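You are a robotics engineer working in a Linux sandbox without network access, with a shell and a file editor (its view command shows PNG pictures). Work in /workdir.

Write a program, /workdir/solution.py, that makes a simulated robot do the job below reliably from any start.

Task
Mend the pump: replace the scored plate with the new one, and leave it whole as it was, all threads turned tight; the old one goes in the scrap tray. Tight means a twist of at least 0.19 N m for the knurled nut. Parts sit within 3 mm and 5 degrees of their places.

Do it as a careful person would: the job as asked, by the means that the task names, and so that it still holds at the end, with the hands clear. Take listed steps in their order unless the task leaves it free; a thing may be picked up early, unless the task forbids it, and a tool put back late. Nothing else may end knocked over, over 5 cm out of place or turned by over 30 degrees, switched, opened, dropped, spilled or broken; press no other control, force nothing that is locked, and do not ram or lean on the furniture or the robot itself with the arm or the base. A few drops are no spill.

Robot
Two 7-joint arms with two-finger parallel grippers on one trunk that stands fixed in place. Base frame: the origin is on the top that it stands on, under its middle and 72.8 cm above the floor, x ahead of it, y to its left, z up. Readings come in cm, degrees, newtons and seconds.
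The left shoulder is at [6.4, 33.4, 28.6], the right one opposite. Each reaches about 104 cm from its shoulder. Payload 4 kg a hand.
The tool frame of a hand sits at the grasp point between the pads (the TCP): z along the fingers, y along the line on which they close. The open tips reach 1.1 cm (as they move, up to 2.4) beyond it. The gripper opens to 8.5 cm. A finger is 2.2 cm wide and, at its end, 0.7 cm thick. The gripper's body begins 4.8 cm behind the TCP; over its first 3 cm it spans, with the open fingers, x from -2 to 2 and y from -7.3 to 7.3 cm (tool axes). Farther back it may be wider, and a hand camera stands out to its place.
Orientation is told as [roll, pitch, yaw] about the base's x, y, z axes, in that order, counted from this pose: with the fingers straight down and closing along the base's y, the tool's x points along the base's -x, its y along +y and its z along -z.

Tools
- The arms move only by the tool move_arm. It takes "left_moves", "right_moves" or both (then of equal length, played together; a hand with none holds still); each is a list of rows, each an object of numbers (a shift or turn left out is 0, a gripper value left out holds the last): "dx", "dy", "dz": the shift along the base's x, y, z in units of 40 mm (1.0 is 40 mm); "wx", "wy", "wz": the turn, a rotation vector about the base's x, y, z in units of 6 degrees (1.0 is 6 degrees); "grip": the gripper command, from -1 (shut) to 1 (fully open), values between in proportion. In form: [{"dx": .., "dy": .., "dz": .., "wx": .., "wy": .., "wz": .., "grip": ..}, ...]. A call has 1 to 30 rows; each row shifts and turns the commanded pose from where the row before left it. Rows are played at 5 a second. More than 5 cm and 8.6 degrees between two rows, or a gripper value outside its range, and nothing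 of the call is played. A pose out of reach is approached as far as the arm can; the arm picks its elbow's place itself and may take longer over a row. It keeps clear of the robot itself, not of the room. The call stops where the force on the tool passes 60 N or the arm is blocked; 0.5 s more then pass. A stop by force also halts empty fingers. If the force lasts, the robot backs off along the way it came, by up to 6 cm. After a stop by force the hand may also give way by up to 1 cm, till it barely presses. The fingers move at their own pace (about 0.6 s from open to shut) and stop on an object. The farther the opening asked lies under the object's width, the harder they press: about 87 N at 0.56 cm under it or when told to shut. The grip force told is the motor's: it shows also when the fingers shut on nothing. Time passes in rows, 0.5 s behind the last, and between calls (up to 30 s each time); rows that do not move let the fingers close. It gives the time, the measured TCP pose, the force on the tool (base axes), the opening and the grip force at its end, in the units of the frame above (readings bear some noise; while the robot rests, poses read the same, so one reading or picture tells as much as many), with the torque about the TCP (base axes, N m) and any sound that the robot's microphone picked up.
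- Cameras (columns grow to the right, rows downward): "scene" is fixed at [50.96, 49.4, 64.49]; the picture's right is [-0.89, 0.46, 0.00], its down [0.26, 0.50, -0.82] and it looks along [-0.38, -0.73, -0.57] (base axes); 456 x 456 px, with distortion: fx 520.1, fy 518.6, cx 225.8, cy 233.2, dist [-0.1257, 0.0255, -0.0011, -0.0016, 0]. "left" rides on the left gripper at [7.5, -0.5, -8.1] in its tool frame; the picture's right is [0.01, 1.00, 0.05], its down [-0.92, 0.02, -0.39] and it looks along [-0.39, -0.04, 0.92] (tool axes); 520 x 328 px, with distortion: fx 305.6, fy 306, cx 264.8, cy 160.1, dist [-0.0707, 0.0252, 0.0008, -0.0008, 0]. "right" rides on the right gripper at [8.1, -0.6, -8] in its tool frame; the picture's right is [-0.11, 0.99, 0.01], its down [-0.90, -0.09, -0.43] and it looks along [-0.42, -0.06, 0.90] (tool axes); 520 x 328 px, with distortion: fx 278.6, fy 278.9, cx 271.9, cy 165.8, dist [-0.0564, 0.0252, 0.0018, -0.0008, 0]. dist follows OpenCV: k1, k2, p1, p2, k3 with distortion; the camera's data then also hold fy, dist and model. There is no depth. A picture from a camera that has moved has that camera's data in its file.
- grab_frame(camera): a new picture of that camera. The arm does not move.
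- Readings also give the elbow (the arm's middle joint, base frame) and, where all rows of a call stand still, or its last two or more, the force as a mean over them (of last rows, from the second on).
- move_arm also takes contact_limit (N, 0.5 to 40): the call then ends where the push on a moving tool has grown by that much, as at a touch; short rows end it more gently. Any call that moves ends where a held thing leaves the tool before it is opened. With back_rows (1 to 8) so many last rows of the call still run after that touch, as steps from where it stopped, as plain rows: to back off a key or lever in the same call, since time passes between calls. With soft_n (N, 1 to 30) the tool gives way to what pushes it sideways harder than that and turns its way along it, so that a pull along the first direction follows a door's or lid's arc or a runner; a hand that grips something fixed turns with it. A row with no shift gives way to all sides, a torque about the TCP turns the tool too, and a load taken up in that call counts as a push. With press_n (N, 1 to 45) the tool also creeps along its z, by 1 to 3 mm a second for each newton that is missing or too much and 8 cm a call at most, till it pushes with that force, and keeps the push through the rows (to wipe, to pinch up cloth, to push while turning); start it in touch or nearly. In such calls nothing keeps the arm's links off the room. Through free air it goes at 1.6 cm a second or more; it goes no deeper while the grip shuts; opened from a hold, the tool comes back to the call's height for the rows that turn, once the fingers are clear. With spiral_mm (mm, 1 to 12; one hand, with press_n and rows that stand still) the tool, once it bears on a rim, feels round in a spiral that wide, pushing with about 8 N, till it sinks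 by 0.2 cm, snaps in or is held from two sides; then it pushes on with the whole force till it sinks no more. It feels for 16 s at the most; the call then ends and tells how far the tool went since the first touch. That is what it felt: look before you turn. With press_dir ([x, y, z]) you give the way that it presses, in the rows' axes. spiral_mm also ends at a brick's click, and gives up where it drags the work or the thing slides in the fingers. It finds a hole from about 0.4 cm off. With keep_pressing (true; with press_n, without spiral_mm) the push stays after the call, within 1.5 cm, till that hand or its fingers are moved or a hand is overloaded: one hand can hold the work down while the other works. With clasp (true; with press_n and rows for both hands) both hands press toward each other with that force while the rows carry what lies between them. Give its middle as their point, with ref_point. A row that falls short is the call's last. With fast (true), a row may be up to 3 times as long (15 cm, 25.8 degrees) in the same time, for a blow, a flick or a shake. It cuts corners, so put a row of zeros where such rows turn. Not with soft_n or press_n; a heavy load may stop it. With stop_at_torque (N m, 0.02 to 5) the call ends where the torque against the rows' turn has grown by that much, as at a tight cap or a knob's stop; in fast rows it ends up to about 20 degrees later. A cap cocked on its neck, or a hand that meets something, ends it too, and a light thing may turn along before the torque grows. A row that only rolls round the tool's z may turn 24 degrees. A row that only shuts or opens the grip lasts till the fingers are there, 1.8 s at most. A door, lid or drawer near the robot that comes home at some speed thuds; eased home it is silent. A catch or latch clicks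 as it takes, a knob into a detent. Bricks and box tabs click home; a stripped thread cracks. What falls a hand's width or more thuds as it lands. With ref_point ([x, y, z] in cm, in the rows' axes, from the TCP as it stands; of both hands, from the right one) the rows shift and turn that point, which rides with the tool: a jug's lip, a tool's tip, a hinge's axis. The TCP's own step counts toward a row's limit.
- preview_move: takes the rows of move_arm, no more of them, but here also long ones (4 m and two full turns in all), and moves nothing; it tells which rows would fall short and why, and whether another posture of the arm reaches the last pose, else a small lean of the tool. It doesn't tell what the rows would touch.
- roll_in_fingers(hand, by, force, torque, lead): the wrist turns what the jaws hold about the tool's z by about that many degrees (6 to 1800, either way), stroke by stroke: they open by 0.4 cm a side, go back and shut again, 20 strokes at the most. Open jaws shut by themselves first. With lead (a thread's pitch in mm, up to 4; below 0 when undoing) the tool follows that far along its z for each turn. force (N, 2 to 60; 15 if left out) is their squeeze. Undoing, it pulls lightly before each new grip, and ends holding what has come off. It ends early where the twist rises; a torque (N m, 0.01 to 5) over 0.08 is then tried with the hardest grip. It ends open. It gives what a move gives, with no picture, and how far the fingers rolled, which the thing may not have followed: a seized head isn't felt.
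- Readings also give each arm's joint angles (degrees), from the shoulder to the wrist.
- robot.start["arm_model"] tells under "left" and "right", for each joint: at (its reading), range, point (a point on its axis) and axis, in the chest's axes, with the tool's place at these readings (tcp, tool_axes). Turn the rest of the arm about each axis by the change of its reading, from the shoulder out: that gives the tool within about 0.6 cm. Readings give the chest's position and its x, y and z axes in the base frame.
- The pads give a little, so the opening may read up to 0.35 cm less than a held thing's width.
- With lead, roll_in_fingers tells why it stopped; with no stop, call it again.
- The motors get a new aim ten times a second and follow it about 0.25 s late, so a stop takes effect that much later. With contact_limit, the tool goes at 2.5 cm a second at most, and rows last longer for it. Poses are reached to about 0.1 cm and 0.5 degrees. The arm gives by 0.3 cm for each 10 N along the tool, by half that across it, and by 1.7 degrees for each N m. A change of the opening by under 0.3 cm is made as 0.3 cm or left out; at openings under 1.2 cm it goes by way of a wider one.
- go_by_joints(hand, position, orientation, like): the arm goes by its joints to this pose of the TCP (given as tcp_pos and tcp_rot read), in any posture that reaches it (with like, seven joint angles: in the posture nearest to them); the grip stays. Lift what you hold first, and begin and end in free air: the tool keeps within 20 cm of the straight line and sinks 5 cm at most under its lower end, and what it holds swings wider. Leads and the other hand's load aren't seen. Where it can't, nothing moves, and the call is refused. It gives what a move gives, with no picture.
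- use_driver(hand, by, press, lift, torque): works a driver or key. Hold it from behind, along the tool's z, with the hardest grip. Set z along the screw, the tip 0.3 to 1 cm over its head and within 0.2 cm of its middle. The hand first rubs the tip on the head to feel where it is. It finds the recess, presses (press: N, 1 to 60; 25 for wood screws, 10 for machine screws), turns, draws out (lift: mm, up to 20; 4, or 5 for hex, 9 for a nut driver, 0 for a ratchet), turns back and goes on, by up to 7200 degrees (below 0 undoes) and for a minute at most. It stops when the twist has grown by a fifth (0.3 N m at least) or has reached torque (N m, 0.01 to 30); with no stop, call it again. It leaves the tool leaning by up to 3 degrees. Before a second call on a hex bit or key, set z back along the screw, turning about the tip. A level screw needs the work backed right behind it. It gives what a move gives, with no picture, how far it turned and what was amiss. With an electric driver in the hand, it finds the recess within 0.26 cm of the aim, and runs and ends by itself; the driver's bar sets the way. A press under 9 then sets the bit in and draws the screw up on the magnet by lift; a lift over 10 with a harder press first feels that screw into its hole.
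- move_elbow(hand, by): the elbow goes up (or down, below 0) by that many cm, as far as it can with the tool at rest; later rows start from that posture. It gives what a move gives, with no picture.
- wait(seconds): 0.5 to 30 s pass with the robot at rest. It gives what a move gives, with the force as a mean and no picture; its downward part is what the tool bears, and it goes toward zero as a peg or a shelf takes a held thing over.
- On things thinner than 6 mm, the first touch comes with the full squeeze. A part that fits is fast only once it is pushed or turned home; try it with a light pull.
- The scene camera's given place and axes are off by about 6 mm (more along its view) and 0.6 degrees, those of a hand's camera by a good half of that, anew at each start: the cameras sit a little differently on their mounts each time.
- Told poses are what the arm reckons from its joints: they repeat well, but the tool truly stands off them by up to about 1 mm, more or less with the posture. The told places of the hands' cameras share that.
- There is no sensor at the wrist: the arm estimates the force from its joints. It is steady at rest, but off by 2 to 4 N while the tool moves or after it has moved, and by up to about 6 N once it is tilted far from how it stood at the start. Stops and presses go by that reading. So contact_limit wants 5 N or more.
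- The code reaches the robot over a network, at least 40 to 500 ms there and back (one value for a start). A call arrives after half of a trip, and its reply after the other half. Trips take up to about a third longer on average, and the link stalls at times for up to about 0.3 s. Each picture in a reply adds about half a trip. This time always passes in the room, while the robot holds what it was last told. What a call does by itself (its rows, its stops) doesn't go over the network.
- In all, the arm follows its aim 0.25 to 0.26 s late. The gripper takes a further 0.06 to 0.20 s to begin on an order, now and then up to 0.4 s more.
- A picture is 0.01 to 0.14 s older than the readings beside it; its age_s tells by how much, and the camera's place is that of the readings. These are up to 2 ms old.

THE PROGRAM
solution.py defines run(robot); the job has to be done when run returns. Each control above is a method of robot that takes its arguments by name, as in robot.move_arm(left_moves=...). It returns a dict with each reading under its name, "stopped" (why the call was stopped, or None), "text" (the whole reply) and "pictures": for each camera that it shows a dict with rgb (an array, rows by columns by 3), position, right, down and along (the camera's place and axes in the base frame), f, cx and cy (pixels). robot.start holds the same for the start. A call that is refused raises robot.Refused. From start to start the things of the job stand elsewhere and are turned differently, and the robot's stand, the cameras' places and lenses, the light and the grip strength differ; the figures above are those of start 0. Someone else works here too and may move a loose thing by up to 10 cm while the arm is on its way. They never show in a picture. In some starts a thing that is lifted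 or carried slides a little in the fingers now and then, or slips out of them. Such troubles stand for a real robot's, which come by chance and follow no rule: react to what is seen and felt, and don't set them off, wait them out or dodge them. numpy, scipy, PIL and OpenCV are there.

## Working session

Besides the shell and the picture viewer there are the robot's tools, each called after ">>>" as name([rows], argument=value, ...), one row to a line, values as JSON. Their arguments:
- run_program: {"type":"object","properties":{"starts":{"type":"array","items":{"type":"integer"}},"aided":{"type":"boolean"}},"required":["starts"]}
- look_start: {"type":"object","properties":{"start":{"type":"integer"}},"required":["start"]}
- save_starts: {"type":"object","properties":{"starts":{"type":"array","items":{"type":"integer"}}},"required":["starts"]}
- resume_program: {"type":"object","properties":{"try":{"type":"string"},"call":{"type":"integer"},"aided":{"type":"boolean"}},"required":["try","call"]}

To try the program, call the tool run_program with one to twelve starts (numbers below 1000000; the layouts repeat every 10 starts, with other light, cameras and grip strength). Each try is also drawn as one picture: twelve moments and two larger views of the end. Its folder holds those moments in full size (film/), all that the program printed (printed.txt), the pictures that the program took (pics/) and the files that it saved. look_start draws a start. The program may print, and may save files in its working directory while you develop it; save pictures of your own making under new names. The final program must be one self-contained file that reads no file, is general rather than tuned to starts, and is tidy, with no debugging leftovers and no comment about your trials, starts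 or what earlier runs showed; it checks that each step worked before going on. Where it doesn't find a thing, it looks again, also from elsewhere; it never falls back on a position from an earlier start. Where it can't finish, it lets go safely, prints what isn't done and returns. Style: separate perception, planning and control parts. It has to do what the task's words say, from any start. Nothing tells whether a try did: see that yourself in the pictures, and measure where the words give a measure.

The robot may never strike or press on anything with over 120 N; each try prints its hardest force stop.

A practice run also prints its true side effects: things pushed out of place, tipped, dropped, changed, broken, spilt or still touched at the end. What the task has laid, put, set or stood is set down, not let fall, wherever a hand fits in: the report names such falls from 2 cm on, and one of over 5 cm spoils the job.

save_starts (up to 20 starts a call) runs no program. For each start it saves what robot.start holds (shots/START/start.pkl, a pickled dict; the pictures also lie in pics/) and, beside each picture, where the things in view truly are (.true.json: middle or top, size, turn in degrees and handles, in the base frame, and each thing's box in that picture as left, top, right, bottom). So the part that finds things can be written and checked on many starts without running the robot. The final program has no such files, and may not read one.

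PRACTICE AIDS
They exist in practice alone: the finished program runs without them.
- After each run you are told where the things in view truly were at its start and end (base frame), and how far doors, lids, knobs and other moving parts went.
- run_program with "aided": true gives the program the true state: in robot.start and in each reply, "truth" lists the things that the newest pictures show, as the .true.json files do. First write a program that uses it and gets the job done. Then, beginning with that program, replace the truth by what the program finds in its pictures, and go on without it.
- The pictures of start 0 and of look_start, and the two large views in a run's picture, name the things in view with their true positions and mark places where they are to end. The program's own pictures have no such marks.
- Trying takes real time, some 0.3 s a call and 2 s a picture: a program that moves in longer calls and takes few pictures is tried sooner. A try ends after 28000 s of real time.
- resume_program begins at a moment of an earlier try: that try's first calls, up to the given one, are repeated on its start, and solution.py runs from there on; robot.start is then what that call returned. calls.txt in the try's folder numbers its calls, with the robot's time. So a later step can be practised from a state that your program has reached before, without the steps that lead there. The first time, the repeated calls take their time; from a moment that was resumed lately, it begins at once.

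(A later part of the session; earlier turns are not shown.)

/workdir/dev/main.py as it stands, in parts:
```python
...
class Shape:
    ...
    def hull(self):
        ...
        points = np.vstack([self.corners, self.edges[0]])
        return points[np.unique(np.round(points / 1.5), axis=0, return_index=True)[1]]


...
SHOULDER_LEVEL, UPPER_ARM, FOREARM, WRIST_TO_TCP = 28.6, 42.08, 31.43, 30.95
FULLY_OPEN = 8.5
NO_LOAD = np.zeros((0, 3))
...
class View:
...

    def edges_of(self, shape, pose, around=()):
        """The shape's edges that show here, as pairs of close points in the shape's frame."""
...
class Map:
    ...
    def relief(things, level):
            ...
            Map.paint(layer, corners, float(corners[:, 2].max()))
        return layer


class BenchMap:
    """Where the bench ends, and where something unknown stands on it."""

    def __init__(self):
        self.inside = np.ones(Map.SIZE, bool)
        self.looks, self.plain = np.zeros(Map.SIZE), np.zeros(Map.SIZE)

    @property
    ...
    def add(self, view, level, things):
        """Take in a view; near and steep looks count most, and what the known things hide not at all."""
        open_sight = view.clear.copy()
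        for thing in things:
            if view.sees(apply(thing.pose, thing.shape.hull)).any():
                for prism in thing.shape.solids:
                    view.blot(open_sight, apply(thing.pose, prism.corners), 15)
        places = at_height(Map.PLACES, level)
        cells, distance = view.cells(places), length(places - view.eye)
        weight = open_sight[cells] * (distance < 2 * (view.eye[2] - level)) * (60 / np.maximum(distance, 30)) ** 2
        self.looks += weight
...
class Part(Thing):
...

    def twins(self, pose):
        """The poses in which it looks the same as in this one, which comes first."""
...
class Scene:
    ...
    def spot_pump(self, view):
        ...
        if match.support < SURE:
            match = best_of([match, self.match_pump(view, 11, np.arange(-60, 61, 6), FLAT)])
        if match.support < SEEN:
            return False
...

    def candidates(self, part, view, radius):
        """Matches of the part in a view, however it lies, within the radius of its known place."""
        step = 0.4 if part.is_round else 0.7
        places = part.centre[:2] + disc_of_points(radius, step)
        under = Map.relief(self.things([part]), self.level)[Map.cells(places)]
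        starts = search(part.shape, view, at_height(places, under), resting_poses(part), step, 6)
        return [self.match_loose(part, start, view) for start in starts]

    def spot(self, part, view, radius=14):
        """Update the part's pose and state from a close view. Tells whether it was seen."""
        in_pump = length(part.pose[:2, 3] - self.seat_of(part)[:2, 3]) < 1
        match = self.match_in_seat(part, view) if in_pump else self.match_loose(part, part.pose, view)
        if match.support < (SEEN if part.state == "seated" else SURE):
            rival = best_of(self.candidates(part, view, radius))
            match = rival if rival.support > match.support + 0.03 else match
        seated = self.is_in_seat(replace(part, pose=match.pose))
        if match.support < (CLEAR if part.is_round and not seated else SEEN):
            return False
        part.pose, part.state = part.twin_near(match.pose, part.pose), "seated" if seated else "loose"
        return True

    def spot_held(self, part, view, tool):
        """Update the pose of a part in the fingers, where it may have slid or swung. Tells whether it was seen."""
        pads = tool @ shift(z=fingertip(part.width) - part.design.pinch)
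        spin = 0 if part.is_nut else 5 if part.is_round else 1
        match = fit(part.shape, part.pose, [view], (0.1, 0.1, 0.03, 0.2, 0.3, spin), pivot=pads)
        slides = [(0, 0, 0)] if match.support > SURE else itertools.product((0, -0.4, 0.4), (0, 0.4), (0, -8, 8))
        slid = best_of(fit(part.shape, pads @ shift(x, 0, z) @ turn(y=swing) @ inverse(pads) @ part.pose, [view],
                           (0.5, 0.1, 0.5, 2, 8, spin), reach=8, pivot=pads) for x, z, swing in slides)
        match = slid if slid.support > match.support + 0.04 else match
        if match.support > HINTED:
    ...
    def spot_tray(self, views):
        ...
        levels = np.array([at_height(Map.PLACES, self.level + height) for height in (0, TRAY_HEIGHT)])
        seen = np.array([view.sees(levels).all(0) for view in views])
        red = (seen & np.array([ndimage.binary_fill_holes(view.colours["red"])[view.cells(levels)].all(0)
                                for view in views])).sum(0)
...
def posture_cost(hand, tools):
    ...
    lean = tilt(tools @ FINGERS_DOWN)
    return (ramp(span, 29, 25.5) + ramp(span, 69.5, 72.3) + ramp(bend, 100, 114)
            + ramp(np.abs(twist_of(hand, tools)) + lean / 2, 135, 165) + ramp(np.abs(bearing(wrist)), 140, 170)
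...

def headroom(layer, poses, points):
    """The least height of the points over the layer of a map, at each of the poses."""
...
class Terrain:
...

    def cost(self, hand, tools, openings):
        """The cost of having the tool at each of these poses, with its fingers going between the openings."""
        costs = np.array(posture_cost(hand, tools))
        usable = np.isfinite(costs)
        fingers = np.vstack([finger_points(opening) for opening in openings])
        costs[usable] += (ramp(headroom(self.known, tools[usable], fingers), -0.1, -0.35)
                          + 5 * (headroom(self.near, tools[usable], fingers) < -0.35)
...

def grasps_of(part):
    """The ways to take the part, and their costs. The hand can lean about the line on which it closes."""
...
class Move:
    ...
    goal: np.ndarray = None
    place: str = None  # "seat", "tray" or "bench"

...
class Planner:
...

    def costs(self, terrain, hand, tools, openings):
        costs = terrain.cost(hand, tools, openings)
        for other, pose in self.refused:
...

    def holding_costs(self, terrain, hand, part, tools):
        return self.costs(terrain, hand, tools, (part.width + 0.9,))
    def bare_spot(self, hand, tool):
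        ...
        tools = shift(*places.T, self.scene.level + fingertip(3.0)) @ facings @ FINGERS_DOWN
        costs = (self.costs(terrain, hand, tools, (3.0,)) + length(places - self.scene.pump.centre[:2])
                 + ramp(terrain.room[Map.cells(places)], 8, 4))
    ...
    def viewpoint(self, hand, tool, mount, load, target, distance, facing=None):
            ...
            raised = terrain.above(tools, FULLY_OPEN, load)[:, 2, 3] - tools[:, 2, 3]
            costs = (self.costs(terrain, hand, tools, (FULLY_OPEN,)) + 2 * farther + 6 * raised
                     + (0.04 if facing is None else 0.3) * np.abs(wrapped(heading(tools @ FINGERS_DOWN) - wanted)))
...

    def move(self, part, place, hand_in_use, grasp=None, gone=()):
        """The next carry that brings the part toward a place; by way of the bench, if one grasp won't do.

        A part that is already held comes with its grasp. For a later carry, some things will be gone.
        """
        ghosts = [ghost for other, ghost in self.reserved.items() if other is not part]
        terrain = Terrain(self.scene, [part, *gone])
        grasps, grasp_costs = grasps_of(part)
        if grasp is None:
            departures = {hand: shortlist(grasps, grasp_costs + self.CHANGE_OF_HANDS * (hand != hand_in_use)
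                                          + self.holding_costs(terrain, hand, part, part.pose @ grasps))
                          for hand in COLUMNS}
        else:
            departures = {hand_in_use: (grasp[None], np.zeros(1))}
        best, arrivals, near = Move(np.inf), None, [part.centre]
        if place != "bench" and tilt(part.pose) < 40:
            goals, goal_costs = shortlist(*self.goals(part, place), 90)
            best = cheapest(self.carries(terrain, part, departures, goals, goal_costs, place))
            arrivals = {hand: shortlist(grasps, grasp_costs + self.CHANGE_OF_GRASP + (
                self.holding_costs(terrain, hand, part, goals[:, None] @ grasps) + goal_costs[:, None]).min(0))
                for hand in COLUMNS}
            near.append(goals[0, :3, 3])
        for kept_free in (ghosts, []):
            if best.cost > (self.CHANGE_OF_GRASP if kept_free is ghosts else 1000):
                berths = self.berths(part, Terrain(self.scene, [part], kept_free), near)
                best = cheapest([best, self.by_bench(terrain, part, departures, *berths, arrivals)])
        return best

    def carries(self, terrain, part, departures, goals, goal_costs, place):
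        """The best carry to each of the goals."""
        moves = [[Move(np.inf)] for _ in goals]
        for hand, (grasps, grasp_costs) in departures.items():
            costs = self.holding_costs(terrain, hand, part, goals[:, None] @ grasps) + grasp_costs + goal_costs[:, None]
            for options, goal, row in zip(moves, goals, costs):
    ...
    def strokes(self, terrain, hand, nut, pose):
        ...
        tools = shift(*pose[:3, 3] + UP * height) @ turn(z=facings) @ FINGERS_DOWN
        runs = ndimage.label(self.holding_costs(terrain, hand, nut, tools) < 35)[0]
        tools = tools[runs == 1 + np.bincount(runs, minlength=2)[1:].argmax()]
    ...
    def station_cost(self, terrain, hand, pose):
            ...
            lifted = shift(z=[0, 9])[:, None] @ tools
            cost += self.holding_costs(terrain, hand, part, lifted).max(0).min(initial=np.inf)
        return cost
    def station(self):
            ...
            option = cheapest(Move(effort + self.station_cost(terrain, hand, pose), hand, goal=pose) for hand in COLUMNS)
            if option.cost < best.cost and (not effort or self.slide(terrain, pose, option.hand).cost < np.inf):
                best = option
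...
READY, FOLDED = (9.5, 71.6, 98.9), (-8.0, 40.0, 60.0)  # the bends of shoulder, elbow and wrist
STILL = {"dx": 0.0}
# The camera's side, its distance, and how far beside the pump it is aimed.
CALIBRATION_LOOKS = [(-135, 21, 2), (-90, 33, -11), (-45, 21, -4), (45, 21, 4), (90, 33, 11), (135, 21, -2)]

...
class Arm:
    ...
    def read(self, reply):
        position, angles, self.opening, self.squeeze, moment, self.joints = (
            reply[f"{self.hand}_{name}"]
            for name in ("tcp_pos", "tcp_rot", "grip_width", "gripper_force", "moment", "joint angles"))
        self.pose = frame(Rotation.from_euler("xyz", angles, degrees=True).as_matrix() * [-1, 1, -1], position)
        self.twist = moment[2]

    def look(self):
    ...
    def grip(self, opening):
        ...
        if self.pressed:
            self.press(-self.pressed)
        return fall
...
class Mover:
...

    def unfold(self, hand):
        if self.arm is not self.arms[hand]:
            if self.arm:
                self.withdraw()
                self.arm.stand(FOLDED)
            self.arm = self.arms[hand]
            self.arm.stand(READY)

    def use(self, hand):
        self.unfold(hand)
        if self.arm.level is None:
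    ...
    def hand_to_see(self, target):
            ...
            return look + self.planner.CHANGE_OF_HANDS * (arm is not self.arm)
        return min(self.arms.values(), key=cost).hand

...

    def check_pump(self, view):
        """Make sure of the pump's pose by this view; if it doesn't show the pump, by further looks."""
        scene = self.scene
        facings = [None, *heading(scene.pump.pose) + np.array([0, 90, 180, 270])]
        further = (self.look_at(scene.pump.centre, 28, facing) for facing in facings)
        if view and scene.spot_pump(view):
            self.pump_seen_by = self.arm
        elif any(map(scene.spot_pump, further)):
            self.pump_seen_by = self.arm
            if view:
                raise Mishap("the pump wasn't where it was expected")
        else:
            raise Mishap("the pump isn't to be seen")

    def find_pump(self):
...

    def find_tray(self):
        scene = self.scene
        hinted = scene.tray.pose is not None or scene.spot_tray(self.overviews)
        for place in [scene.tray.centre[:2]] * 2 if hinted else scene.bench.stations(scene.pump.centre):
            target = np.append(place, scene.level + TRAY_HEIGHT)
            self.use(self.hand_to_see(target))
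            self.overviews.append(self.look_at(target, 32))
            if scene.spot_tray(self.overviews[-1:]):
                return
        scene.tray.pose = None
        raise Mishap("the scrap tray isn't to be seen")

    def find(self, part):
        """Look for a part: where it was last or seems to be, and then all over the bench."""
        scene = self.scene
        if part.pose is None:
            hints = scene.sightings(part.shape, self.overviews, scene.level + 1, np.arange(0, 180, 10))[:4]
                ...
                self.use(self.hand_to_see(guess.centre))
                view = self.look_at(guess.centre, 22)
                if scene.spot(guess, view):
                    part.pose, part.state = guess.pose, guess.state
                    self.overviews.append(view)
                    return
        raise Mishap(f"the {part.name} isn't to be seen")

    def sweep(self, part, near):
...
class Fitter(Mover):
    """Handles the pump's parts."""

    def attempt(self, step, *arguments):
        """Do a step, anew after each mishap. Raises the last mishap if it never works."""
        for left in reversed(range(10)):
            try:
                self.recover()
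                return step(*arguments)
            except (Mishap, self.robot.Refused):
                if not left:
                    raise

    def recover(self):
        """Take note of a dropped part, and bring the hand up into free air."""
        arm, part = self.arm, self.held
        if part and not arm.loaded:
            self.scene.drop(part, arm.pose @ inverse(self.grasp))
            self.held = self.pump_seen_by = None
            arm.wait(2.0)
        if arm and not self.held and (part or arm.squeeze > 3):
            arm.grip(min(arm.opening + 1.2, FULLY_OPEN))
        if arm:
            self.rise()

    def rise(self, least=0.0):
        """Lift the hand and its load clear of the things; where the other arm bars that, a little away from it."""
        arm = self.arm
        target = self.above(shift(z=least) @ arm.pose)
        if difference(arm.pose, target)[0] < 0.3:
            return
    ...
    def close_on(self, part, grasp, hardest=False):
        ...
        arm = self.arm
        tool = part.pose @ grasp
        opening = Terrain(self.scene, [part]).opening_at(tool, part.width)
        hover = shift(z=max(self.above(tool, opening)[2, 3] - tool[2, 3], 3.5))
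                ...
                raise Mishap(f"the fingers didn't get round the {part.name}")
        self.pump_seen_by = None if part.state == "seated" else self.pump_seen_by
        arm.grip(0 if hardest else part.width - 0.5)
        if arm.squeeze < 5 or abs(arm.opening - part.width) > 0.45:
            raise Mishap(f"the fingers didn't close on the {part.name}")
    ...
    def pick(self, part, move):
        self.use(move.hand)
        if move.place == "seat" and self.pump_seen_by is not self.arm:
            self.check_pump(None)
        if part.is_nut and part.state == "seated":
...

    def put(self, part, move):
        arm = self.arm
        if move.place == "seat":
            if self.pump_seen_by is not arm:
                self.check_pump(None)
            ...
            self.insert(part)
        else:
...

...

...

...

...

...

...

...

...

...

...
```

```bash
cd /workdir && cp -r src /tmp/src_020 && cat > solution.py <<'E'
import sys; sys.path.insert(0,'/workdir/dev'); import shim
def run(robot): shim.run(robot,most=14)
E
python - <<'E'
import sys; sys.path.insert(0,'dev')
from ed import *
# ---------------- perception
fun('headroom','')
sub('''        return layer


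class BenchMap:''','''        return layer


def headroom(layer, poses, points):
    """The least height of the points over the layer of a map, at each of the poses."""
    placed = apply(poses, points)
    return (placed[..., 2] - layer[Map.cells(placed)]).min(-1)


class BenchMap:''')
fun('search','''
def search(shape, view, places, attitudes, step, count=4, ground=None):
    """The likeliest poses of a shape in a view, of all the attitudes at all the places, or resting on a map's ground."""
    pixels_per_cm = view.picture["f"] / length(places - view.eye)
    middles = view.cells(places + UP * min(shape.height, shape.radius) / 2)
    near = (0.5 * shape.radius + step) * pixels_per_cm
    to_colour = distance_to(view.colours[shape.colour] > 0)
    places = places[(view.clear[middles] > 0) & (to_colour[middles] < near) & (view.to_edges.min(0)[middles] < near)]
    tiles = np.floor(places / [8, 8, 3])
    found = []
    for tile in np.unique(tiles, axis=0):
        group = places[(tiles == tile).all(1)]
        for attitude in attitudes:
            poses = shift(*group.T) @ attitude
            if ground is not None:
                poses[:, 2, 3] -= headroom(ground, poses, shape.core)
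            scores = likeness(shape, view, poses, poses.mean(0), 0.8 * step)
            found.append((scores.max(), poses[scores.argmax()].copy()))
    poses = []
    for _, pose in sorted(found, key=lambda item: -item[0]):
        if len(poses) < count and all(np.any(np.array(difference(pose, other)) > (2, 35)) for other in poses):
            poses.append(pose)
    return poses
''')
sub('''        return points[np.unique(np.round(points / 1.5), axis=0, return_index=True)[1]]
''','''        return points[np.unique(np.round(points / min(1.5, self.radius / 2)), axis=0, return_index=True)[1]]

    @cached_property
    def core(self):
        """The hull drawn in a little, so that a pose that is slightly off doesn't reach into a wall."""
        return self.hull - 0.3 * unit(self.hull - self.middle)
''')
fun('candidates','''
    def candidates(self, part, view, radius):
        """Matches of the part in a view, however it lies, within the radius of its known place."""
        ground = Map.relief(self.things([part, *self.parts_that_are("loose")]), self.level)
        matches = []
        for attitudes, step in likely_attitudes(part):
            if best_of(matches).support < 0.56:
                places = part.centre[:2] + disc_of_points(radius, step)
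                starts = search(part.shape, view, at_height(places, ground[Map.cells(places)]),
                                standing(part.shape, attitudes), step, 6, ground)
                matches += [self.match_loose(part, start, view) for start in starts]
        return matches
''','Scene')
fun('resting_poses','''
def likely_attitudes(part):
    """The ways in which a part can lie, the likelier first, each with the spacing of the places to try."""
    if part.is_round:
        spins = turn(z=np.arange(0, part.design.period, 15 if part.design.period < 100 else 30))
        tips = [turn(z=yaw) @ turn(y=tip) for yaw in range(0, 360, 15) for tip in part.design.tipped]
        return [(np.vstack([spins, turn(x=180) @ spins, *[tip @ spins[::2] for tip in tips]]), 0.4)]
    leans = [turn(y=pitch) @ turn(x=roll) for pitch in range(-40, 41, 20) for roll in (0, 25, 50, 70, 90)]
    return [(turn(z=np.arange(0, 180, 6)), 0.7), (np.vstack([turn(z=np.arange(0, 360, 10)) @ lean for lean in leans]), 1.0)]
''')
fun('spot','''
    def spot(self, part, view, radius=14):
        """Update the part's pose and state from a close view. Tells whether it was seen."""
        in_pump = length(part.pose[:2, 3] - self.seat_of(part)[:2, 3]) < 1
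        match = self.match_in_seat(part, view) if in_pump else self.match_loose(part, part.pose, view)
        stays = part.state == "seated" and match.support > HINTED
        if not stays and match.support < SURE:
            rival = best_of(self.candidates(part, view, radius))
            match = rival if rival.support > match.support + 0.03 else match
        seated = self.is_in_seat(replace(part, pose=match.pose))
        if not stays and match.support < (CLEAR if part.is_round and not seated else SEEN):
            return False
        part.pose, part.state = part.twin_near(match.pose, part.pose), "seated" if seated else "loose"
        return True

    def spot_neighbours(self, part, view):
        """Update the poses of the loose parts that a fallen one may have struck."""
        for other in self.parts_that_are("loose"):
            near = other is not part and length(other.centre - part.centre) < 16
            if near and view.sees(apply(other.pose, other.shape.hull), [part]).mean() > 0.7:
                self.spot(other, view, 6)
''','Scene')
sub('''            match = best_of([match, self.match_pump(view, 11, np.arange(-60, 61, 6), FLAT)])
''','''            match = improved(match, self.assembly, view, (0.8, 0.8, 0.02, 0, 0, 8), self.over_pump)
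        if match.support < SURE:
            match = best_of([match, self.match_pump(view, 11, np.arange(-60, 61, 6), FLAT)])
''')
sub('''        pads = tool @ shift(z=fingertip(part.width) - part.design.pinch)''','''        pads = tool @ shift(z=fingertip(part.width_in(inverse(part.pose) @ tool)) - part.design.pinch)''')
sub('''    def twins(self, pose):''','''    def width_in(self, grasps):
        """Its size between the fingers: across it, or from face to face."""
        return np.where(np.abs(grasps[..., 2, 1]) > 0.7, self.shape.height, self.width)

    def twins(self, pose):''')
# ---------------- planning
sub('''ramp(span, 69.5, 72.3) + ramp(bend, 100, 114)''','''ramp(span, 69.5, 72.3) + ramp(bend, 28, 12) + ramp(bend, 100, 114)''')
fun('grasps_of','''
def upper_side(part, up):
    """The bearing, in its own frame, of the side of a tipped part that points most along a vector."""
    if part.is_round:
        return bearing(up) * (length(up[:2]) > 0.08)
    return np.copysign(90, up[1])


def grasps_of(part):
    """The ways to take the part across, and their costs. The hand can lean about the line on which it closes."""
    design = part.design
    if part.is_round:
        leans = np.arange(-135, 136, 7.5) if tilt(part.pose) > 20 else np.arange(-45, 46, 15)
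        choices = upper_side(part, part.pose[2]) + np.arange(0, 360, 15), leans, [0], [0]
    else:
        choices = [0, 180], np.arange(-40, 41, 5), [0, 2, -2, 4, -4], {0, max(part.shape.height - 0.7, 0)}
    spin, lean, along, shallow = np.array(list(itertools.product(*choices)), float).T
    sine, cosine = np.abs(np.sin(np.radians(lean))), np.cos(np.radians(lean))
    level = design.grip_level * part.scale + design.pinch * np.abs(cosine) + 1.1 * sine + shallow
    if part.is_round:
        level = np.minimum(level, design.grip_top * part.scale - 0.45)
    grasps = (shift(along, 0, level) @ turn(z=spin) @ turn(y=lean) @ FINGERS_DOWN
              @ shift(z=design.pinch - fingertip(part.width)))
    return grasps, 0.7 * np.abs(lean) + 3 * along ** 2 + 30 * shallow


def face_grasps_of(part):
    """The ways to take a part on its side from face to face, and their costs."""
    alongs, leans = ([0], range(-30, 31, 15)) if part.is_round else ([0, 2, -2, 4, -4], range(-40, 41, 10))
    along, lean = np.array(list(itertools.product(alongs, leans)), float).T
    tip = -0.6 if part.is_round else part.width / 2 - 1.2
    on_side = turn(y=-90) @ turn(z=-upper_side(part, part.pose[2])) @ shift(*-part.shape.middle)
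    grasps = (inverse(on_side) @ shift(0, along, tip) @ turn(x=lean) @ turn(z=[90, -90])[:, None] @ FINGERS_DOWN
              @ shift(z=-fingertip(part.shape.height)))
    return grasps.reshape(-1, 4, 4), np.tile(150 + 0.7 * np.abs(lean) + 3 * along ** 2, 2)
''')
sub('''    place: str = None  # "seat", "tray" or "bench"''','''    place: str = None  # "seat", "tray" or "bench"; none for a slide or a shove''')
fun('holding_costs','''
    def holding_costs(self, terrain, hand, part, poses, grasps):
        """The cost of each of the grasps of a part, at a pose or at each of several."""
        tools, widths = poses[..., None, :, :] @ grasps, part.width_in(grasps)
        costs = np.zeros(tools.shape[:-2])
        for width in np.unique(widths):
            costs[..., widths == width] = self.costs(terrain, hand, tools[..., widths == width, :, :], width + 0.9)
        return costs
''','Planner')
sub('''    def costs(self, terrain, hand, tools, openings):
        costs = terrain.cost(hand, tools, openings)''','''    def costs(self, terrain, hand, tools, opening):
        costs = terrain.cost(hand, tools, opening)''')
sub('''    def cost(self, hand, tools, openings):
        """The cost of having the tool at each of these poses, with its fingers going between the openings."""''','''    def cost(self, hand, tools, opening):
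        """The cost of having the tool at each of these poses."""''')
sub('''        usable = np.isfinite(costs)
        fingers = np.vstack([finger_points(opening) for opening in openings])
''','''        usable, fingers = np.isfinite(costs), finger_points(opening)
''')
sub('tools, (3.0,))','tools, 3.0)'); sub('tools, (FULLY_OPEN,))','tools, FULLY_OPEN)')
fun('berths','''
    def berths(self, part, terrain, near, side):
        """Poses on the free bench for the part, and their costs.

        One that has tipped this side up may be let go aslant, to settle by itself, or be laid on its side first.
        """
        slants, slant_costs = np.array([(0, 0)] if tilt(part.pose) < 40 else [(0, 0), (50, 40)] if not part.is_round
                                       else [(0, 0), (14, 20), (28, 60), (90, 150)]).T
        yaws = np.arange(0, 360, 30 if part.is_round else 15) + heading(part.pose) + side
        attitudes = standing(part.shape, (turn(z=yaws)[:, None] @ turn(y=-slants) @ turn(z=-side)).reshape(-1, 4, 4))
        places = Map.PLACES[::5, ::5][terrain.room[::5, ::5] > 3]
        haul, brink = (1.0, 20) if part.is_round else (0.5, 10)  # what can roll stays near, and well inland
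        hurdles = widened(terrain.clutter, 3)
        costs = (sum(haul * length(places - point[:2]) + hurdles[Map.cells(np.linspace(point[:2], places, 30))].max(0)
                     for point in near)
                 + np.maximum(brink - terrain.inland[Map.cells(places)], 0)
                 + np.maximum(10 - TO_TRUNK[Map.cells(places)], 0) + 2 * np.maximum(COLUMNS["left"][0] - places[:, 0], 0))
        poses = shift(*places.T, self.scene.level)[:, None] @ attitudes
        room = np.column_stack([terrain.room[Map.cells(places[:, None] + hull[:, :2])].min(1)
                                for hull in apply(attitudes, part.shape.hull)])
        costs = (costs[:, None] + ramp(room, 5, 1.5) + np.tile(slant_costs, len(yaws))).ravel()
        usable = np.argsort(costs)[:np.isfinite(costs).sum()]
        return poses.reshape(-1, 4, 4)[usable], costs[usable]
''','Planner')
fun('move','''
    def move(self, part, place, hand_in_use, grasp=None, gone=()):
        """The next carry that brings the part toward a place; by way of the bench, if one grasp won't do.

        A part that is already held comes with its grasp. For a later carry, some things will be gone.
        """
        ghosts = [ghost for other, ghost in self.reserved.items() if other is not part]
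        terrain = Terrain(self.scene, [part, *gone])
        grasps, grasp_costs = map(np.concatenate, zip(grasps_of(part), face_grasps_of(part)))
        if grasp is None:
            departures = {hand: shortlist(grasps, grasp_costs + self.CHANGE_OF_HANDS * (hand != hand_in_use)
                                          + self.holding_costs(terrain, hand, part, part.pose, grasps))
                          for hand in COLUMNS}
        else:
            departures = {hand_in_use: (grasp[None], np.zeros(1))}
        best, arrivals, near = Move(np.inf), None, [part.centre]
        if place != "bench" and tilt(part.pose) < 40:
            goals, goal_costs = shortlist(*self.goals(part, place), 90)
            best = cheapest(self.carries(terrain, part, departures, goals, goal_costs, place))
            arrivals = {hand: shortlist(grasps, grasp_costs + self.CHANGE_OF_GRASP + (
                self.holding_costs(terrain, hand, part, goals, grasps) + goal_costs[:, None]).min(0))
                for hand in COLUMNS}
            near.append(goals[0, :3, 3])
        side = upper_side(part, part.pose[2] if grasp is None else -grasp[:, 2])
        for kept_free in (ghosts, []):
            if best.cost > (self.CHANGE_OF_GRASP if kept_free is ghosts else 1000):
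                berths = self.berths(part, Terrain(self.scene, [part], kept_free), near, side)
                best = cheapest([best, self.by_bench(terrain, part, departures, *berths, arrivals)])
        return best
''','Planner')
sub('''self.holding_costs(terrain, hand, part, goals[:, None] @ grasps) + grasp_costs''','''self.holding_costs(terrain, hand, part, goals, grasps) + grasp_costs''')
sub('''self.holding_costs(terrain, hand, nut, tools) < 35''','''self.costs(terrain, hand, tools, nut.width + 0.9) < 35''')
sub('''self.holding_costs(terrain, hand, part, lifted).max(0)''','''self.costs(terrain, hand, lifted, part.width + 0.9).max(0)''')
fun('slide','''
    def slide(self, terrain, goal, hand_in_use, homeward=False):
        """How to slide the closed pump to a pose by its cover, if the bench is free along the way or it came by it."""
        pump, cover = self.scene.pump, self.scene.parts["cover"]
        poses = between(pump.pose, goal, np.linspace(0, 1, 6))
        room = terrain.room[Map.cells(apply(poses, pump.shape.hull))].min(1)
        if room.min() < min(room[0], 2) - 0.5 and not homeward:
            return Move(np.inf)
        grasps, grasp_costs = grasps_of(cover)
        options = []
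        for hand in COLUMNS:
            costs = self.holding_costs(terrain, hand, cover, poses @ cover.seat, grasps).max(0) + grasp_costs
            options.append(Move(costs.min() + self.CHANGE_OF_HANDS * (hand != hand_in_use), hand,
                                grasps[costs.argmin()], goal))
        return cheapest(options)

    def shove(self, part, hand_in_use):
        """How the fingertips can bring a hemmed-in part toward open bench: from behind it, or by bearing on its top."""
        terrain, hull = Terrain(self.scene, [part]), apply(part.pose, part.shape.hull)
        walls = (terrain.known > hull[:, 2].min() + 0.4) | ~self.scene.bench.free
        room = Map.distance_to(walls) - Map.distance_to(~walls)
        to_part = Map.distance_to(Map.relief([part], -np.inf) > -np.inf)
        top = apply(part.pose, 2 * part.shape.middle[None])[0] if tilt(part.pose) < 50 else part.centre + UP * part.width / 2
        attitudes = (turn(*disc_of_points(30, 15).T)[:, None] @ turn(z=np.arange(0, 360, 30)) @ FINGERS_DOWN
                     @ shift(z=-fingertip(NEARLY_SHUT))).reshape(-1, 4, 4)
        options = []
        for angle, distance in itertools.product(heading(part.pose) + np.arange(0, 360, 15), (3, 6, 10)):
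            way = at_height(direction(angle), 0.0)
            rooms = np.minimum(room[Map.cells(hull + np.linspace(0, distance, 8)[:, None, None] * way)], 3)
            gain = (rooms[-1] - rooms[0]).mean() + (rooms[-1].min() - rooms[0].min()) / 2
            if gain <= 0 or rooms.min() < min(rooms[0].min(), 0.5) - 0.5:
                continue
            trail = part.centre - np.arange(0, 12, 0.2)[:, None] * way
            behind = trail[np.argmax(to_part[Map.cells(trail)] > 1.6)]
            behind[2] = hull[:, 2].min()
            for touch, reach, doubt in ((behind, distance + 0.5, 0), (top, distance, 15)):
                tools = shift(*(touch + np.outer([0, reach / 2, reach], way)).T)[:, None] @ turn(z=angle) @ attitudes
                for hand in COLUMNS:
                    costs = self.costs(terrain, hand, tools, NEARLY_SHUT).max(0) + doubt + 2 * distance - 25 * gain
                    options.append(Move(costs.min() + self.CHANGE_OF_HANDS * (hand != hand_in_use), hand,
                                        inverse(part.pose) @ tools[0, costs.argmin()], shift(*reach * way) @ part.pose))
        return cheapest(options)
''','Planner')
sub('''FULLY_OPEN = 8.5''','''FULLY_OPEN, NEARLY_SHUT = 8.5, 0.8''')
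# ---------------- control
sub('''        position, angles, self.opening, self.squeeze, moment, self.joints = (
            reply[f"{self.hand}_{name}"]
            for name in ("tcp_pos", "tcp_rot", "grip_width", "gripper_force", "moment", "joint angles"))''','''        position, angles, self.opening, self.squeeze, force, moment, self.joints = (
            reply[f"{self.hand}_{name}"]
            for name in ("tcp_pos", "tcp_rot", "grip_width", "gripper_force", "ft_force", "moment", "joint angles"))''')
sub('''        self.twist = moment[2]
''','''        self.push, self.twist = force[2], moment[2]
''')
sub('''            self.press(-self.pressed)''','''            self.aim_lower(-self.pressed)''')
fun('press','''
    def press(self, force):
        """Bear down with about this force, unless what is under the tool gives way."""
        height, wanted = self.pose[2, 3], self.push + force
        while wanted - self.push > 4 and self.pressed < force / 17 and self.pose[2, 3] > height - 0.15:
            self.aim_lower(min((wanted - self.push) / 25, 0.7))
            if not self.pressed:
                raise Mishap("the arm was stopped")

    def aim_lower(self, depth):
        """Aim the tool lower than it can go. The arm gives like a spring, and splays outward unless aimed inward."""
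        self.pressed += depth
        inward = unit(COLUMNS[self.hand] - self.pose[:2, 3])
        self.play(rows_through([np.eye(4), shift(*0.28 * depth * inward, -depth)]))
''','Arm')
fun('unfold','''
    def unfold(self, hand):
        """Bring an arm into its working posture, and the other out of its way. This also rights a wrist that is bent over."""
        if self.arm is not self.arms[hand] or (self.arm.joints[5] < 0 and not self.held):
            if self.arm:
                self.withdraw()
                self.arm.stand(FOLDED)
            self.arm = self.arms[hand]
            self.arm.stand(READY)
''','Mover')
sub('''        return min(self.arms.values(), key=cost).hand''','''        return (self.arm if self.held else min(self.arms.values(), key=cost)).hand''')
fun('check_pump','''
    def check_pump(self, view):
        self.pump_seen_by = self.arm if self.scene.spot_pump(view) else None
        if not self.pump_seen_by:
            raise Mishap("the pump isn't where it was")

    def look_at_pump(self):
        """Make sure of the pump's pose, from other sides if need be."""
        scene = self.scene
        facings = [None, *heading(scene.pump.pose) + np.array([0, 90, 180, 270])]
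        if not any(scene.spot_pump(self.look_at(scene.pump.centre, 28, facing)) for facing in facings):
            raise Mishap("the pump isn't to be seen")
        self.pump_seen_by = self.arm
''','Mover')
fun('find_tray','''
    def find_tray(self):
        """Look for the tray where it was or seems to be, from several sides; else all over the bench."""
        scene = self.scene
        hinted = scene.tray.pose is not None or scene.spot_tray(self.overviews)
        for place in [scene.tray.centre[:2]] if hinted else scene.bench.stations(scene.pump.centre):
            target, views = np.append(place, scene.level + TRAY_HEIGHT), []
            self.use(self.hand_to_see(target))
            for facing in (None, 0, 120, 240) if hinted else (None,):
                views.append(self.look_at(target, 32, facing))
                if scene.spot_tray(views):
                    self.overviews += views
                    return
        scene.tray.pose = None
        raise Mishap("the scrap tray isn't to be seen")
''','Mover')
sub('''        seen = np.array([view.sees(levels).all(0) for view in views])
''','''        seen = np.array([view.sight_past(self.parts_that_are("held"))[view.cells(levels)].all(0) for view in views])
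''')
sub('''        open_sight = view.clear.copy()
        for thing in things:
            if view.sees(apply(thing.pose, thing.shape.hull)).any():
                for prism in thing.shape.solids:
                    view.blot(open_sight, apply(thing.pose, prism.corners), 15)
''','')
sub('''        weight = open_sight[cells] * (distance < 2 * (view.eye[2] - level)) * (60 / np.maximum(distance, 30)) ** 2''','''        steep = distance < 2 * (view.eye[2] - level)
        weight = view.sight_past(things)[cells] * steep * (60 / np.maximum(distance, 30)) ** 2''')
sub('''    def edges_of(self, shape, pose, around=()):''','''    def sight_past(self, things):
        """The mask of the pixels that neither the fingers nor the things cover."""
        sight = self.clear.copy()
        for thing in things:
            if self.sees(apply(thing.pose, thing.shape.hull)).any():
                for prism in thing.shape.solids:
                    self.blot(sight, apply(thing.pose, prism.corners), 15)
        return sight

    def edges_of(self, shape, pose, around=()):''')
sub('''view.sight_past(self.parts_that_are("held"))[view.cells(levels)].all(0)''','''view.sees(levels).all(0)''')
sub('''                views.append(self.look_at(target, 32, facing))
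''','''                views.append(self.look_at(target, 32, facing))
                views[-1].clear = views[-1].sight_past(scene.parts_that_are("held"))
''')
sub('''                view = self.look_at(guess.centre, 22)
                if scene.spot(guess, view):
                    part.pose, part.state = guess.pose, guess.state
''','''                view = self.look_at(guess.centre, 22)
                if length(guess.centre - scene.pump.centre) < 12 and scene.spot_pump(view):
                    self.pump_seen_by = self.arm
                if scene.spot(guess, view):
                    part.pose, part.state = guess.pose, guess.state
                    scene.spot_neighbours(part, view)
''')
sub('''    """Handles the pump's parts."""
''','''    """Handles the pump's parts."""

    def __init__(self, robot):
        super().__init__(robot)
        self.hold_down = 10  # the force on a nut that keeps the pump from turning on the bench
        self.twists = {}  # those measured on each nut
''')
fun('attempt','''
    def attempt(self, step, *arguments):
        """Do a step, anew after each mishap. Raises the last mishap if it never works."""
        for count in range(1, self.ATTEMPTS + 1):
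            try:
                if count > 1:
                    self.recover()
                return step(*arguments)
            except (Mishap, self.robot.Refused):
                if count == self.ATTEMPTS:
                    raise
''','Fitter')
sub('''    """Handles the pump's parts."""
''','''    """Handles the pump's parts."""
    ATTEMPTS = 12
''')
fun('recover','''
    def recover(self):
        """Take note of a dropped part, bring the hand up into free air, and see whether the pump was moved."""
        arm, part = self.arm, self.held
        if not arm:
            return
        if part and not arm.loaded:
            self.scene.drop(part, arm.pose @ inverse(self.grasp))
            self.held = self.pump_seen_by = None
            arm.wait(2.0)
        if not self.held and (part or arm.squeeze > 3 or arm.pressed):
            arm.grip(min(arm.opening + 1.2, FULLY_OPEN))
        self.rise()
        if arm.level is not None and not self.pump_seen_by:
            with contextlib.suppress(Mishap):
                self.look_at_pump()
''','Fitter')
sub('''        tool = part.pose @ grasp
        opening = Terrain(self.scene, [part]).opening_at(tool, part.width)''','''        tool, width = part.pose @ grasp, part.width_in(grasp)
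        opening = Terrain(self.scene, [part]).opening_at(tool, width)''')
sub('''        arm.grip(0 if hardest else part.width - 0.5)
        if arm.squeeze < 5 or abs(arm.opening - part.width) > 0.45:''','''        arm.grip(0 if hardest else max(width - 0.5, 0))
        if arm.squeeze < 5 or abs(arm.opening - width) > 0.45:''')
sub('''        self.pump_seen_by = None if part.state == "seated" else self.pump_seen_by
''','''        if length(part.centre - self.scene.pump.centre) < 9:
            self.pump_seen_by = None
''')
sub('''        if move.place == "seat" and self.pump_seen_by is not self.arm:
            self.check_pump(None)''','''        if move.place == "seat" and self.pump_seen_by is not self.arm:
            self.look_at_pump()''')
fun('put','''
    def put(self, part, move):
        (self.insert if move.place == "seat" else self.set_down)(part, move)
        self.let_go(part)
        self.rise(3.5)
        self.see(part)

    def set_down(self, part, move):
        """Lower the held part till it touches the bench or the tray's floor."""
        arm, wary = self.arm, shift(z=(TRAY_HEIGHT + 1) * (move.place == "tray"))
        self.travel(self.above(wary @ move.goal @ self.grasp))
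        self.check_hold(self.look())
        tool = move.goal @ self.grasp
        arm.go(self.above(wary @ tool), within=0.2)
        if arm.feel_to(shift(z=-0.12) @ tool) > 0.6:
            if move.place == "tray":
                self.rise(3)
                self.find_tray()
            else:
                self.scene.note_obstacle(part, move.goal)
            raise Mishap(f"something is in the way of the {part.name}")
''','Fitter')
fun('insert','''
    def insert(self, part, move):
        """Lower the held part into its seat; a nut, onto the start of its thread."""
        arm, scene = self.arm, self.scene

        def hover():
            self.travel(self.above(part.twin_near(scene.seat_of(part), move.goal) @ self.grasp))
            return self.look()

        if self.pump_seen_by is not arm and not part.is_round:
            self.look_at_pump()
        view = hover()
        self.check_hold(view)
        if part.is_round:
            self.check_pump(view)
        elif not scene.shows_pump(view):  # a plate may hide all of it
            if not scene.shows_pump(self.look_at(scene.pump.centre, 28)):
                self.look_at_pump()
            self.check_hold(hover())
        tool = part.twin_near(scene.seat_of(part), part.pose) @ self.grasp
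        entry = shift(z=part.design.entry * part.scale - part.seat[2, 3] + 0.3) @ tool
        arm.go(shift(z=arm.pose[2, 3] - tool[2, 3]) @ tool, within=0.2)
        self.pump_seen_by = None
        if arm.feel_to(entry, 0.5) < 0.3:
            arm.go(entry)
            end, slack = (0.4, 0.45) if part.is_nut else (-0.08, 0.12)
            if arm.ease_to(shift(z=end) @ tool, slack, part.wriggle):
                return
        raise Mishap(f"the {part.name} doesn't go into its seat")
''','Fitter')
sub('''.opening_at(arm.pose, part.width))''','''.opening_at(arm.pose, part.width_in(self.grasp)))''')
fun('bring','''
    def shove(self, part):
        """Shove a part that the fingers can't get round."""
        move = self.planner.shove(part, self.arm.hand)
        if not np.isfinite(move.cost):
            part.state = "lost"
            raise Mishap(f"no hand can get at the {part.name}")
        self.use(move.hand)
        arm, tool = self.arm, part.pose @ move.grasp
        self.travel(self.above(shift(z=3.5) @ tool, 4.0))
        arm.grip(4.0)
        self.see(part, 0.7)
        self.planner.refused.append((arm.hand, tool))
        arm.grip(NEARLY_SHUT)
        arm.feel_to(shift(z=-1) @ tool)
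        arm.press(7)
        offset = (move.goal @ move.grasp - tool)[:2, 3]
        part.pose, part.state, self.pump_seen_by = move.goal, "lost", None
        arm.follow([arm.pose, shift(*offset) @ arm.pose], 0.4, contact_limit=18)
        arm.grip(NEARLY_SHUT)
        self.rise(6)

    def bring(self, part, place):
        """Bring a part to its seat, into the tray or onto the bench, from wherever it is."""
        for _ in range(14):
            if part.state == "lost":
                self.find(part)
            if self.scene.is_at(part, place):
                return
            move = self.planner.move(part, place, self.arm.hand, self.grasp if self.held else None)
            if np.isfinite(move.cost):
                (self.put if self.held else self.pick)(part, move)
            elif part.state == "loose":
                self.shove(part)
            else:
                raise Mishap(f"no hand can move the {part.name}")
        raise Mishap(f"the {part.name} doesn't stay where it is put")
''','Fitter')
fun('slide_pump','''
    def slide_pump(self, goal, homeward=False):
        """Slide the closed pump over the bench, as far toward the goal as a hand can, unless it stands near it."""
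        scene = self.scene
        terrain = Terrain(scene, [scene.pump, *scene.parts_that_are("seated")])
        for pose in between(scene.pump.pose, scene.on_bench(goal), [1, 0.85, 0.7]):
            distance, angle = difference(scene.pump.pose, pose)
            if distance < 1.2 and angle < 8:
                return
            move = self.planner.slide(terrain, pose, self.arm.hand, homeward)
            if np.isfinite(move.cost):
                break
        else:
            raise Mishap("no hand can slide the pump")
        self.use(move.hand)
        arm, cover = self.arm, scene.parts["cover"]
        self.close_on(cover, move.grasp)
        arm.go(scene.on_bench(pose) @ inverse(scene.pump.pose) @ arm.pose, 0.5, 0.3)
        scene.move_pump(scene.on_bench(pose))
        arm.grip(cover.width + 1.2)
        self.rise()
        self.check_pump(self.look())
        if difference(scene.pump.pose, pose)[0] > 1.2:
            raise Mishap("the pump didn't slide along")
''','Fitter')
sub('''    def slide_pump(self, goal, homeward=False):''','''    def slide_pump(self, goal):''')
sub('''self.planner.slide(terrain, pose, self.arm.hand, homeward)''','''self.planner.slide(terrain, pose, self.arm.hand)''')
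sub('''    def slide(self, terrain, goal, hand_in_use, homeward=False):
        """How to slide the closed pump to a pose by its cover, if the bench is free along the way or it came by it."""
        pump, cover = self.scene.pump, self.scene.parts["cover"]
        poses = between(pump.pose, goal, np.linspace(0, 1, 6))
        room = terrain.room[Map.cells(apply(poses, pump.shape.hull))].min(1)
        if room.min() < min(room[0], 2) - 0.5 and not homeward:
            return Move(np.inf)
''','''    def can_slide(self, terrain, goal, hand):
        pump = self.scene.pump
        room = terrain.room[Map.cells(apply(between(pump.pose, goal, np.linspace(0, 1, 6)), pump.shape.hull))].min(1)
        return room.min() >= min(room[0], 2) - 0.5 and np.isfinite(self.slide(terrain, goal, hand).cost)

    def slide(self, terrain, goal, hand_in_use):
        """How to slide the closed pump to a pose by its cover."""
        cover, poses = self.scene.parts["cover"], between(self.scene.pump.pose, goal, np.linspace(0, 1, 6))
''')
sub('''(not effort or self.slide(terrain, pose, option.hand).cost < np.inf)''','''(not effort or self.can_slide(terrain, pose, option.hand))''')
fun('turn_nut','''
    def turn_nut(self, nut, angle, step=360):
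        """Turn the gripped nut, with a look after each step. Tells whether the pump stayed behind, as it should."""
        count = int(np.ceil(abs(angle) / step))
        for _ in range(count):
            before = self.scene.pump.pose
            if abs(angle) < 20:
                self.arm.roll(angle, 4)
            else:
                self.arm.roll(angle / count, stop_at_torque=0.5 if angle < 0 else 1.0)
            self.see(nut)
            if np.sign(angle) * heading(self.scene.pump.pose @ inverse(before)) > 3 + 0.015 * abs(angle) / count:
                return False
        return True

    def hold_harder(self):
        self.hold_down = min(self.hold_down + 13, 36)
''','Fitter')
fun('unscrew','''
    def loosen(self, nut):
        """Start a nut turning. At the very top of its thread it may be caught, till it is turned in a little."""
        if self.scene.rise_of(nut) > 0.45:
            self.grip_nut(nut, -1, False)
            self.arm.press(6)
            self.turn_nut(nut, -60, 30)
            return
        for _ in range(4):
            self.grip_nut(nut, 1, True)
            self.arm.press(self.hold_down)
            if self.turn_nut(nut, 15) and self.turn_nut(nut, 15):
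                return
            self.hold_harder()
        raise Mishap(f"the {nut.name} doesn't turn")

    def unscrew(self, nut):
        """Undo a nut till it rises no more and is seen to come off its stud, and keep hold of it."""
        self.loosen(nut)
        highest, idle = -np.inf, 0
        for count in range(60):
            stroke = self.grip_nut(nut, 1, False)
            if self.scene.rise_of(nut) > highest + 0.06:
                highest, idle = self.scene.rise_of(nut), 0
            if not self.turn_nut(nut, stroke, 360 if count else 30):
                raise Mishap(f"the pump turns with the {nut.name}")
            idle += stroke
            if idle > 560:
                if self.comes_off(nut):
                    return
                idle = 0
        raise Mishap(f"the {nut.name} doesn't come off")
''','Fitter')
fun('screw_down','''
    def screw_down(self, nut):
        """Run a nut down its stud till it is about a turn from its seat. If it binds, take it off again."""
        self.bring(nut, "seat")
        for count in range(60):
            free = 360 * (self.scene.rise_of(nut) - 0.1) / THREAD_PITCH
            if free < 60:
                return
            stroke = self.grip_nut(nut, -1, False)
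            self.arm.press(6)
            if not self.turn_nut(nut, -min(stroke, free), 360 if count else 40):
                if self.scene.rise_of(nut) < 0.25:
                    return
                self.unscrew(nut)
                break
        raise Mishap(f"the {nut.name} doesn't run down its stud")
''','Fitter')
fun('tighten','''
    def strain(self, nut):
        """Turn a nut in by short steps, for a stroke at most, till it resists. Gives the twist that it then bears.

        The wrist's reading drifts as the arm moves, so the twist is measured by its fall as the fingers let go.
        """
        arm = self.arm
        stroke = self.grip_nut(nut, -1, True)
        lowest, readings = arm.pose[2, 3] - 0.3, [0.0] * 5
        arm.press(self.hold_down)
        for _ in range(int(stroke // 10)):
            if not self.turn_nut(nut, -10):
                self.hold_harder()
                break
            readings.append(arm.twist)
            if arm.pose[2, 3] < lowest or surely_over(readings, 0.19, 0.35):
                break
        on_cover = arm.pose[2, 3] < lowest - 0.15
        return arm.grip(nut.width + 0.9) * (not on_cover)

    def tighten(self, nut):
        """Turn a nut, with the pump pressed onto the bench, till it is measured to be tight."""
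        self.screw_down(nut)
        twists, before = self.twists.setdefault(nut, []), self.scene.pump.pose
        for count in itertools.count():
            if surely_over(twists, TIGHT, 0.22):
                break
            if count == 8 or difference(self.scene.pump.pose, before)[1] > 22:
                raise Mishap(f"the {nut.name} doesn't get tight")
            twists.append(self.strain(nut))
        self.rise(3.5)
        self.see(nut)
        if self.scene.rise_of(nut) > 0.15:
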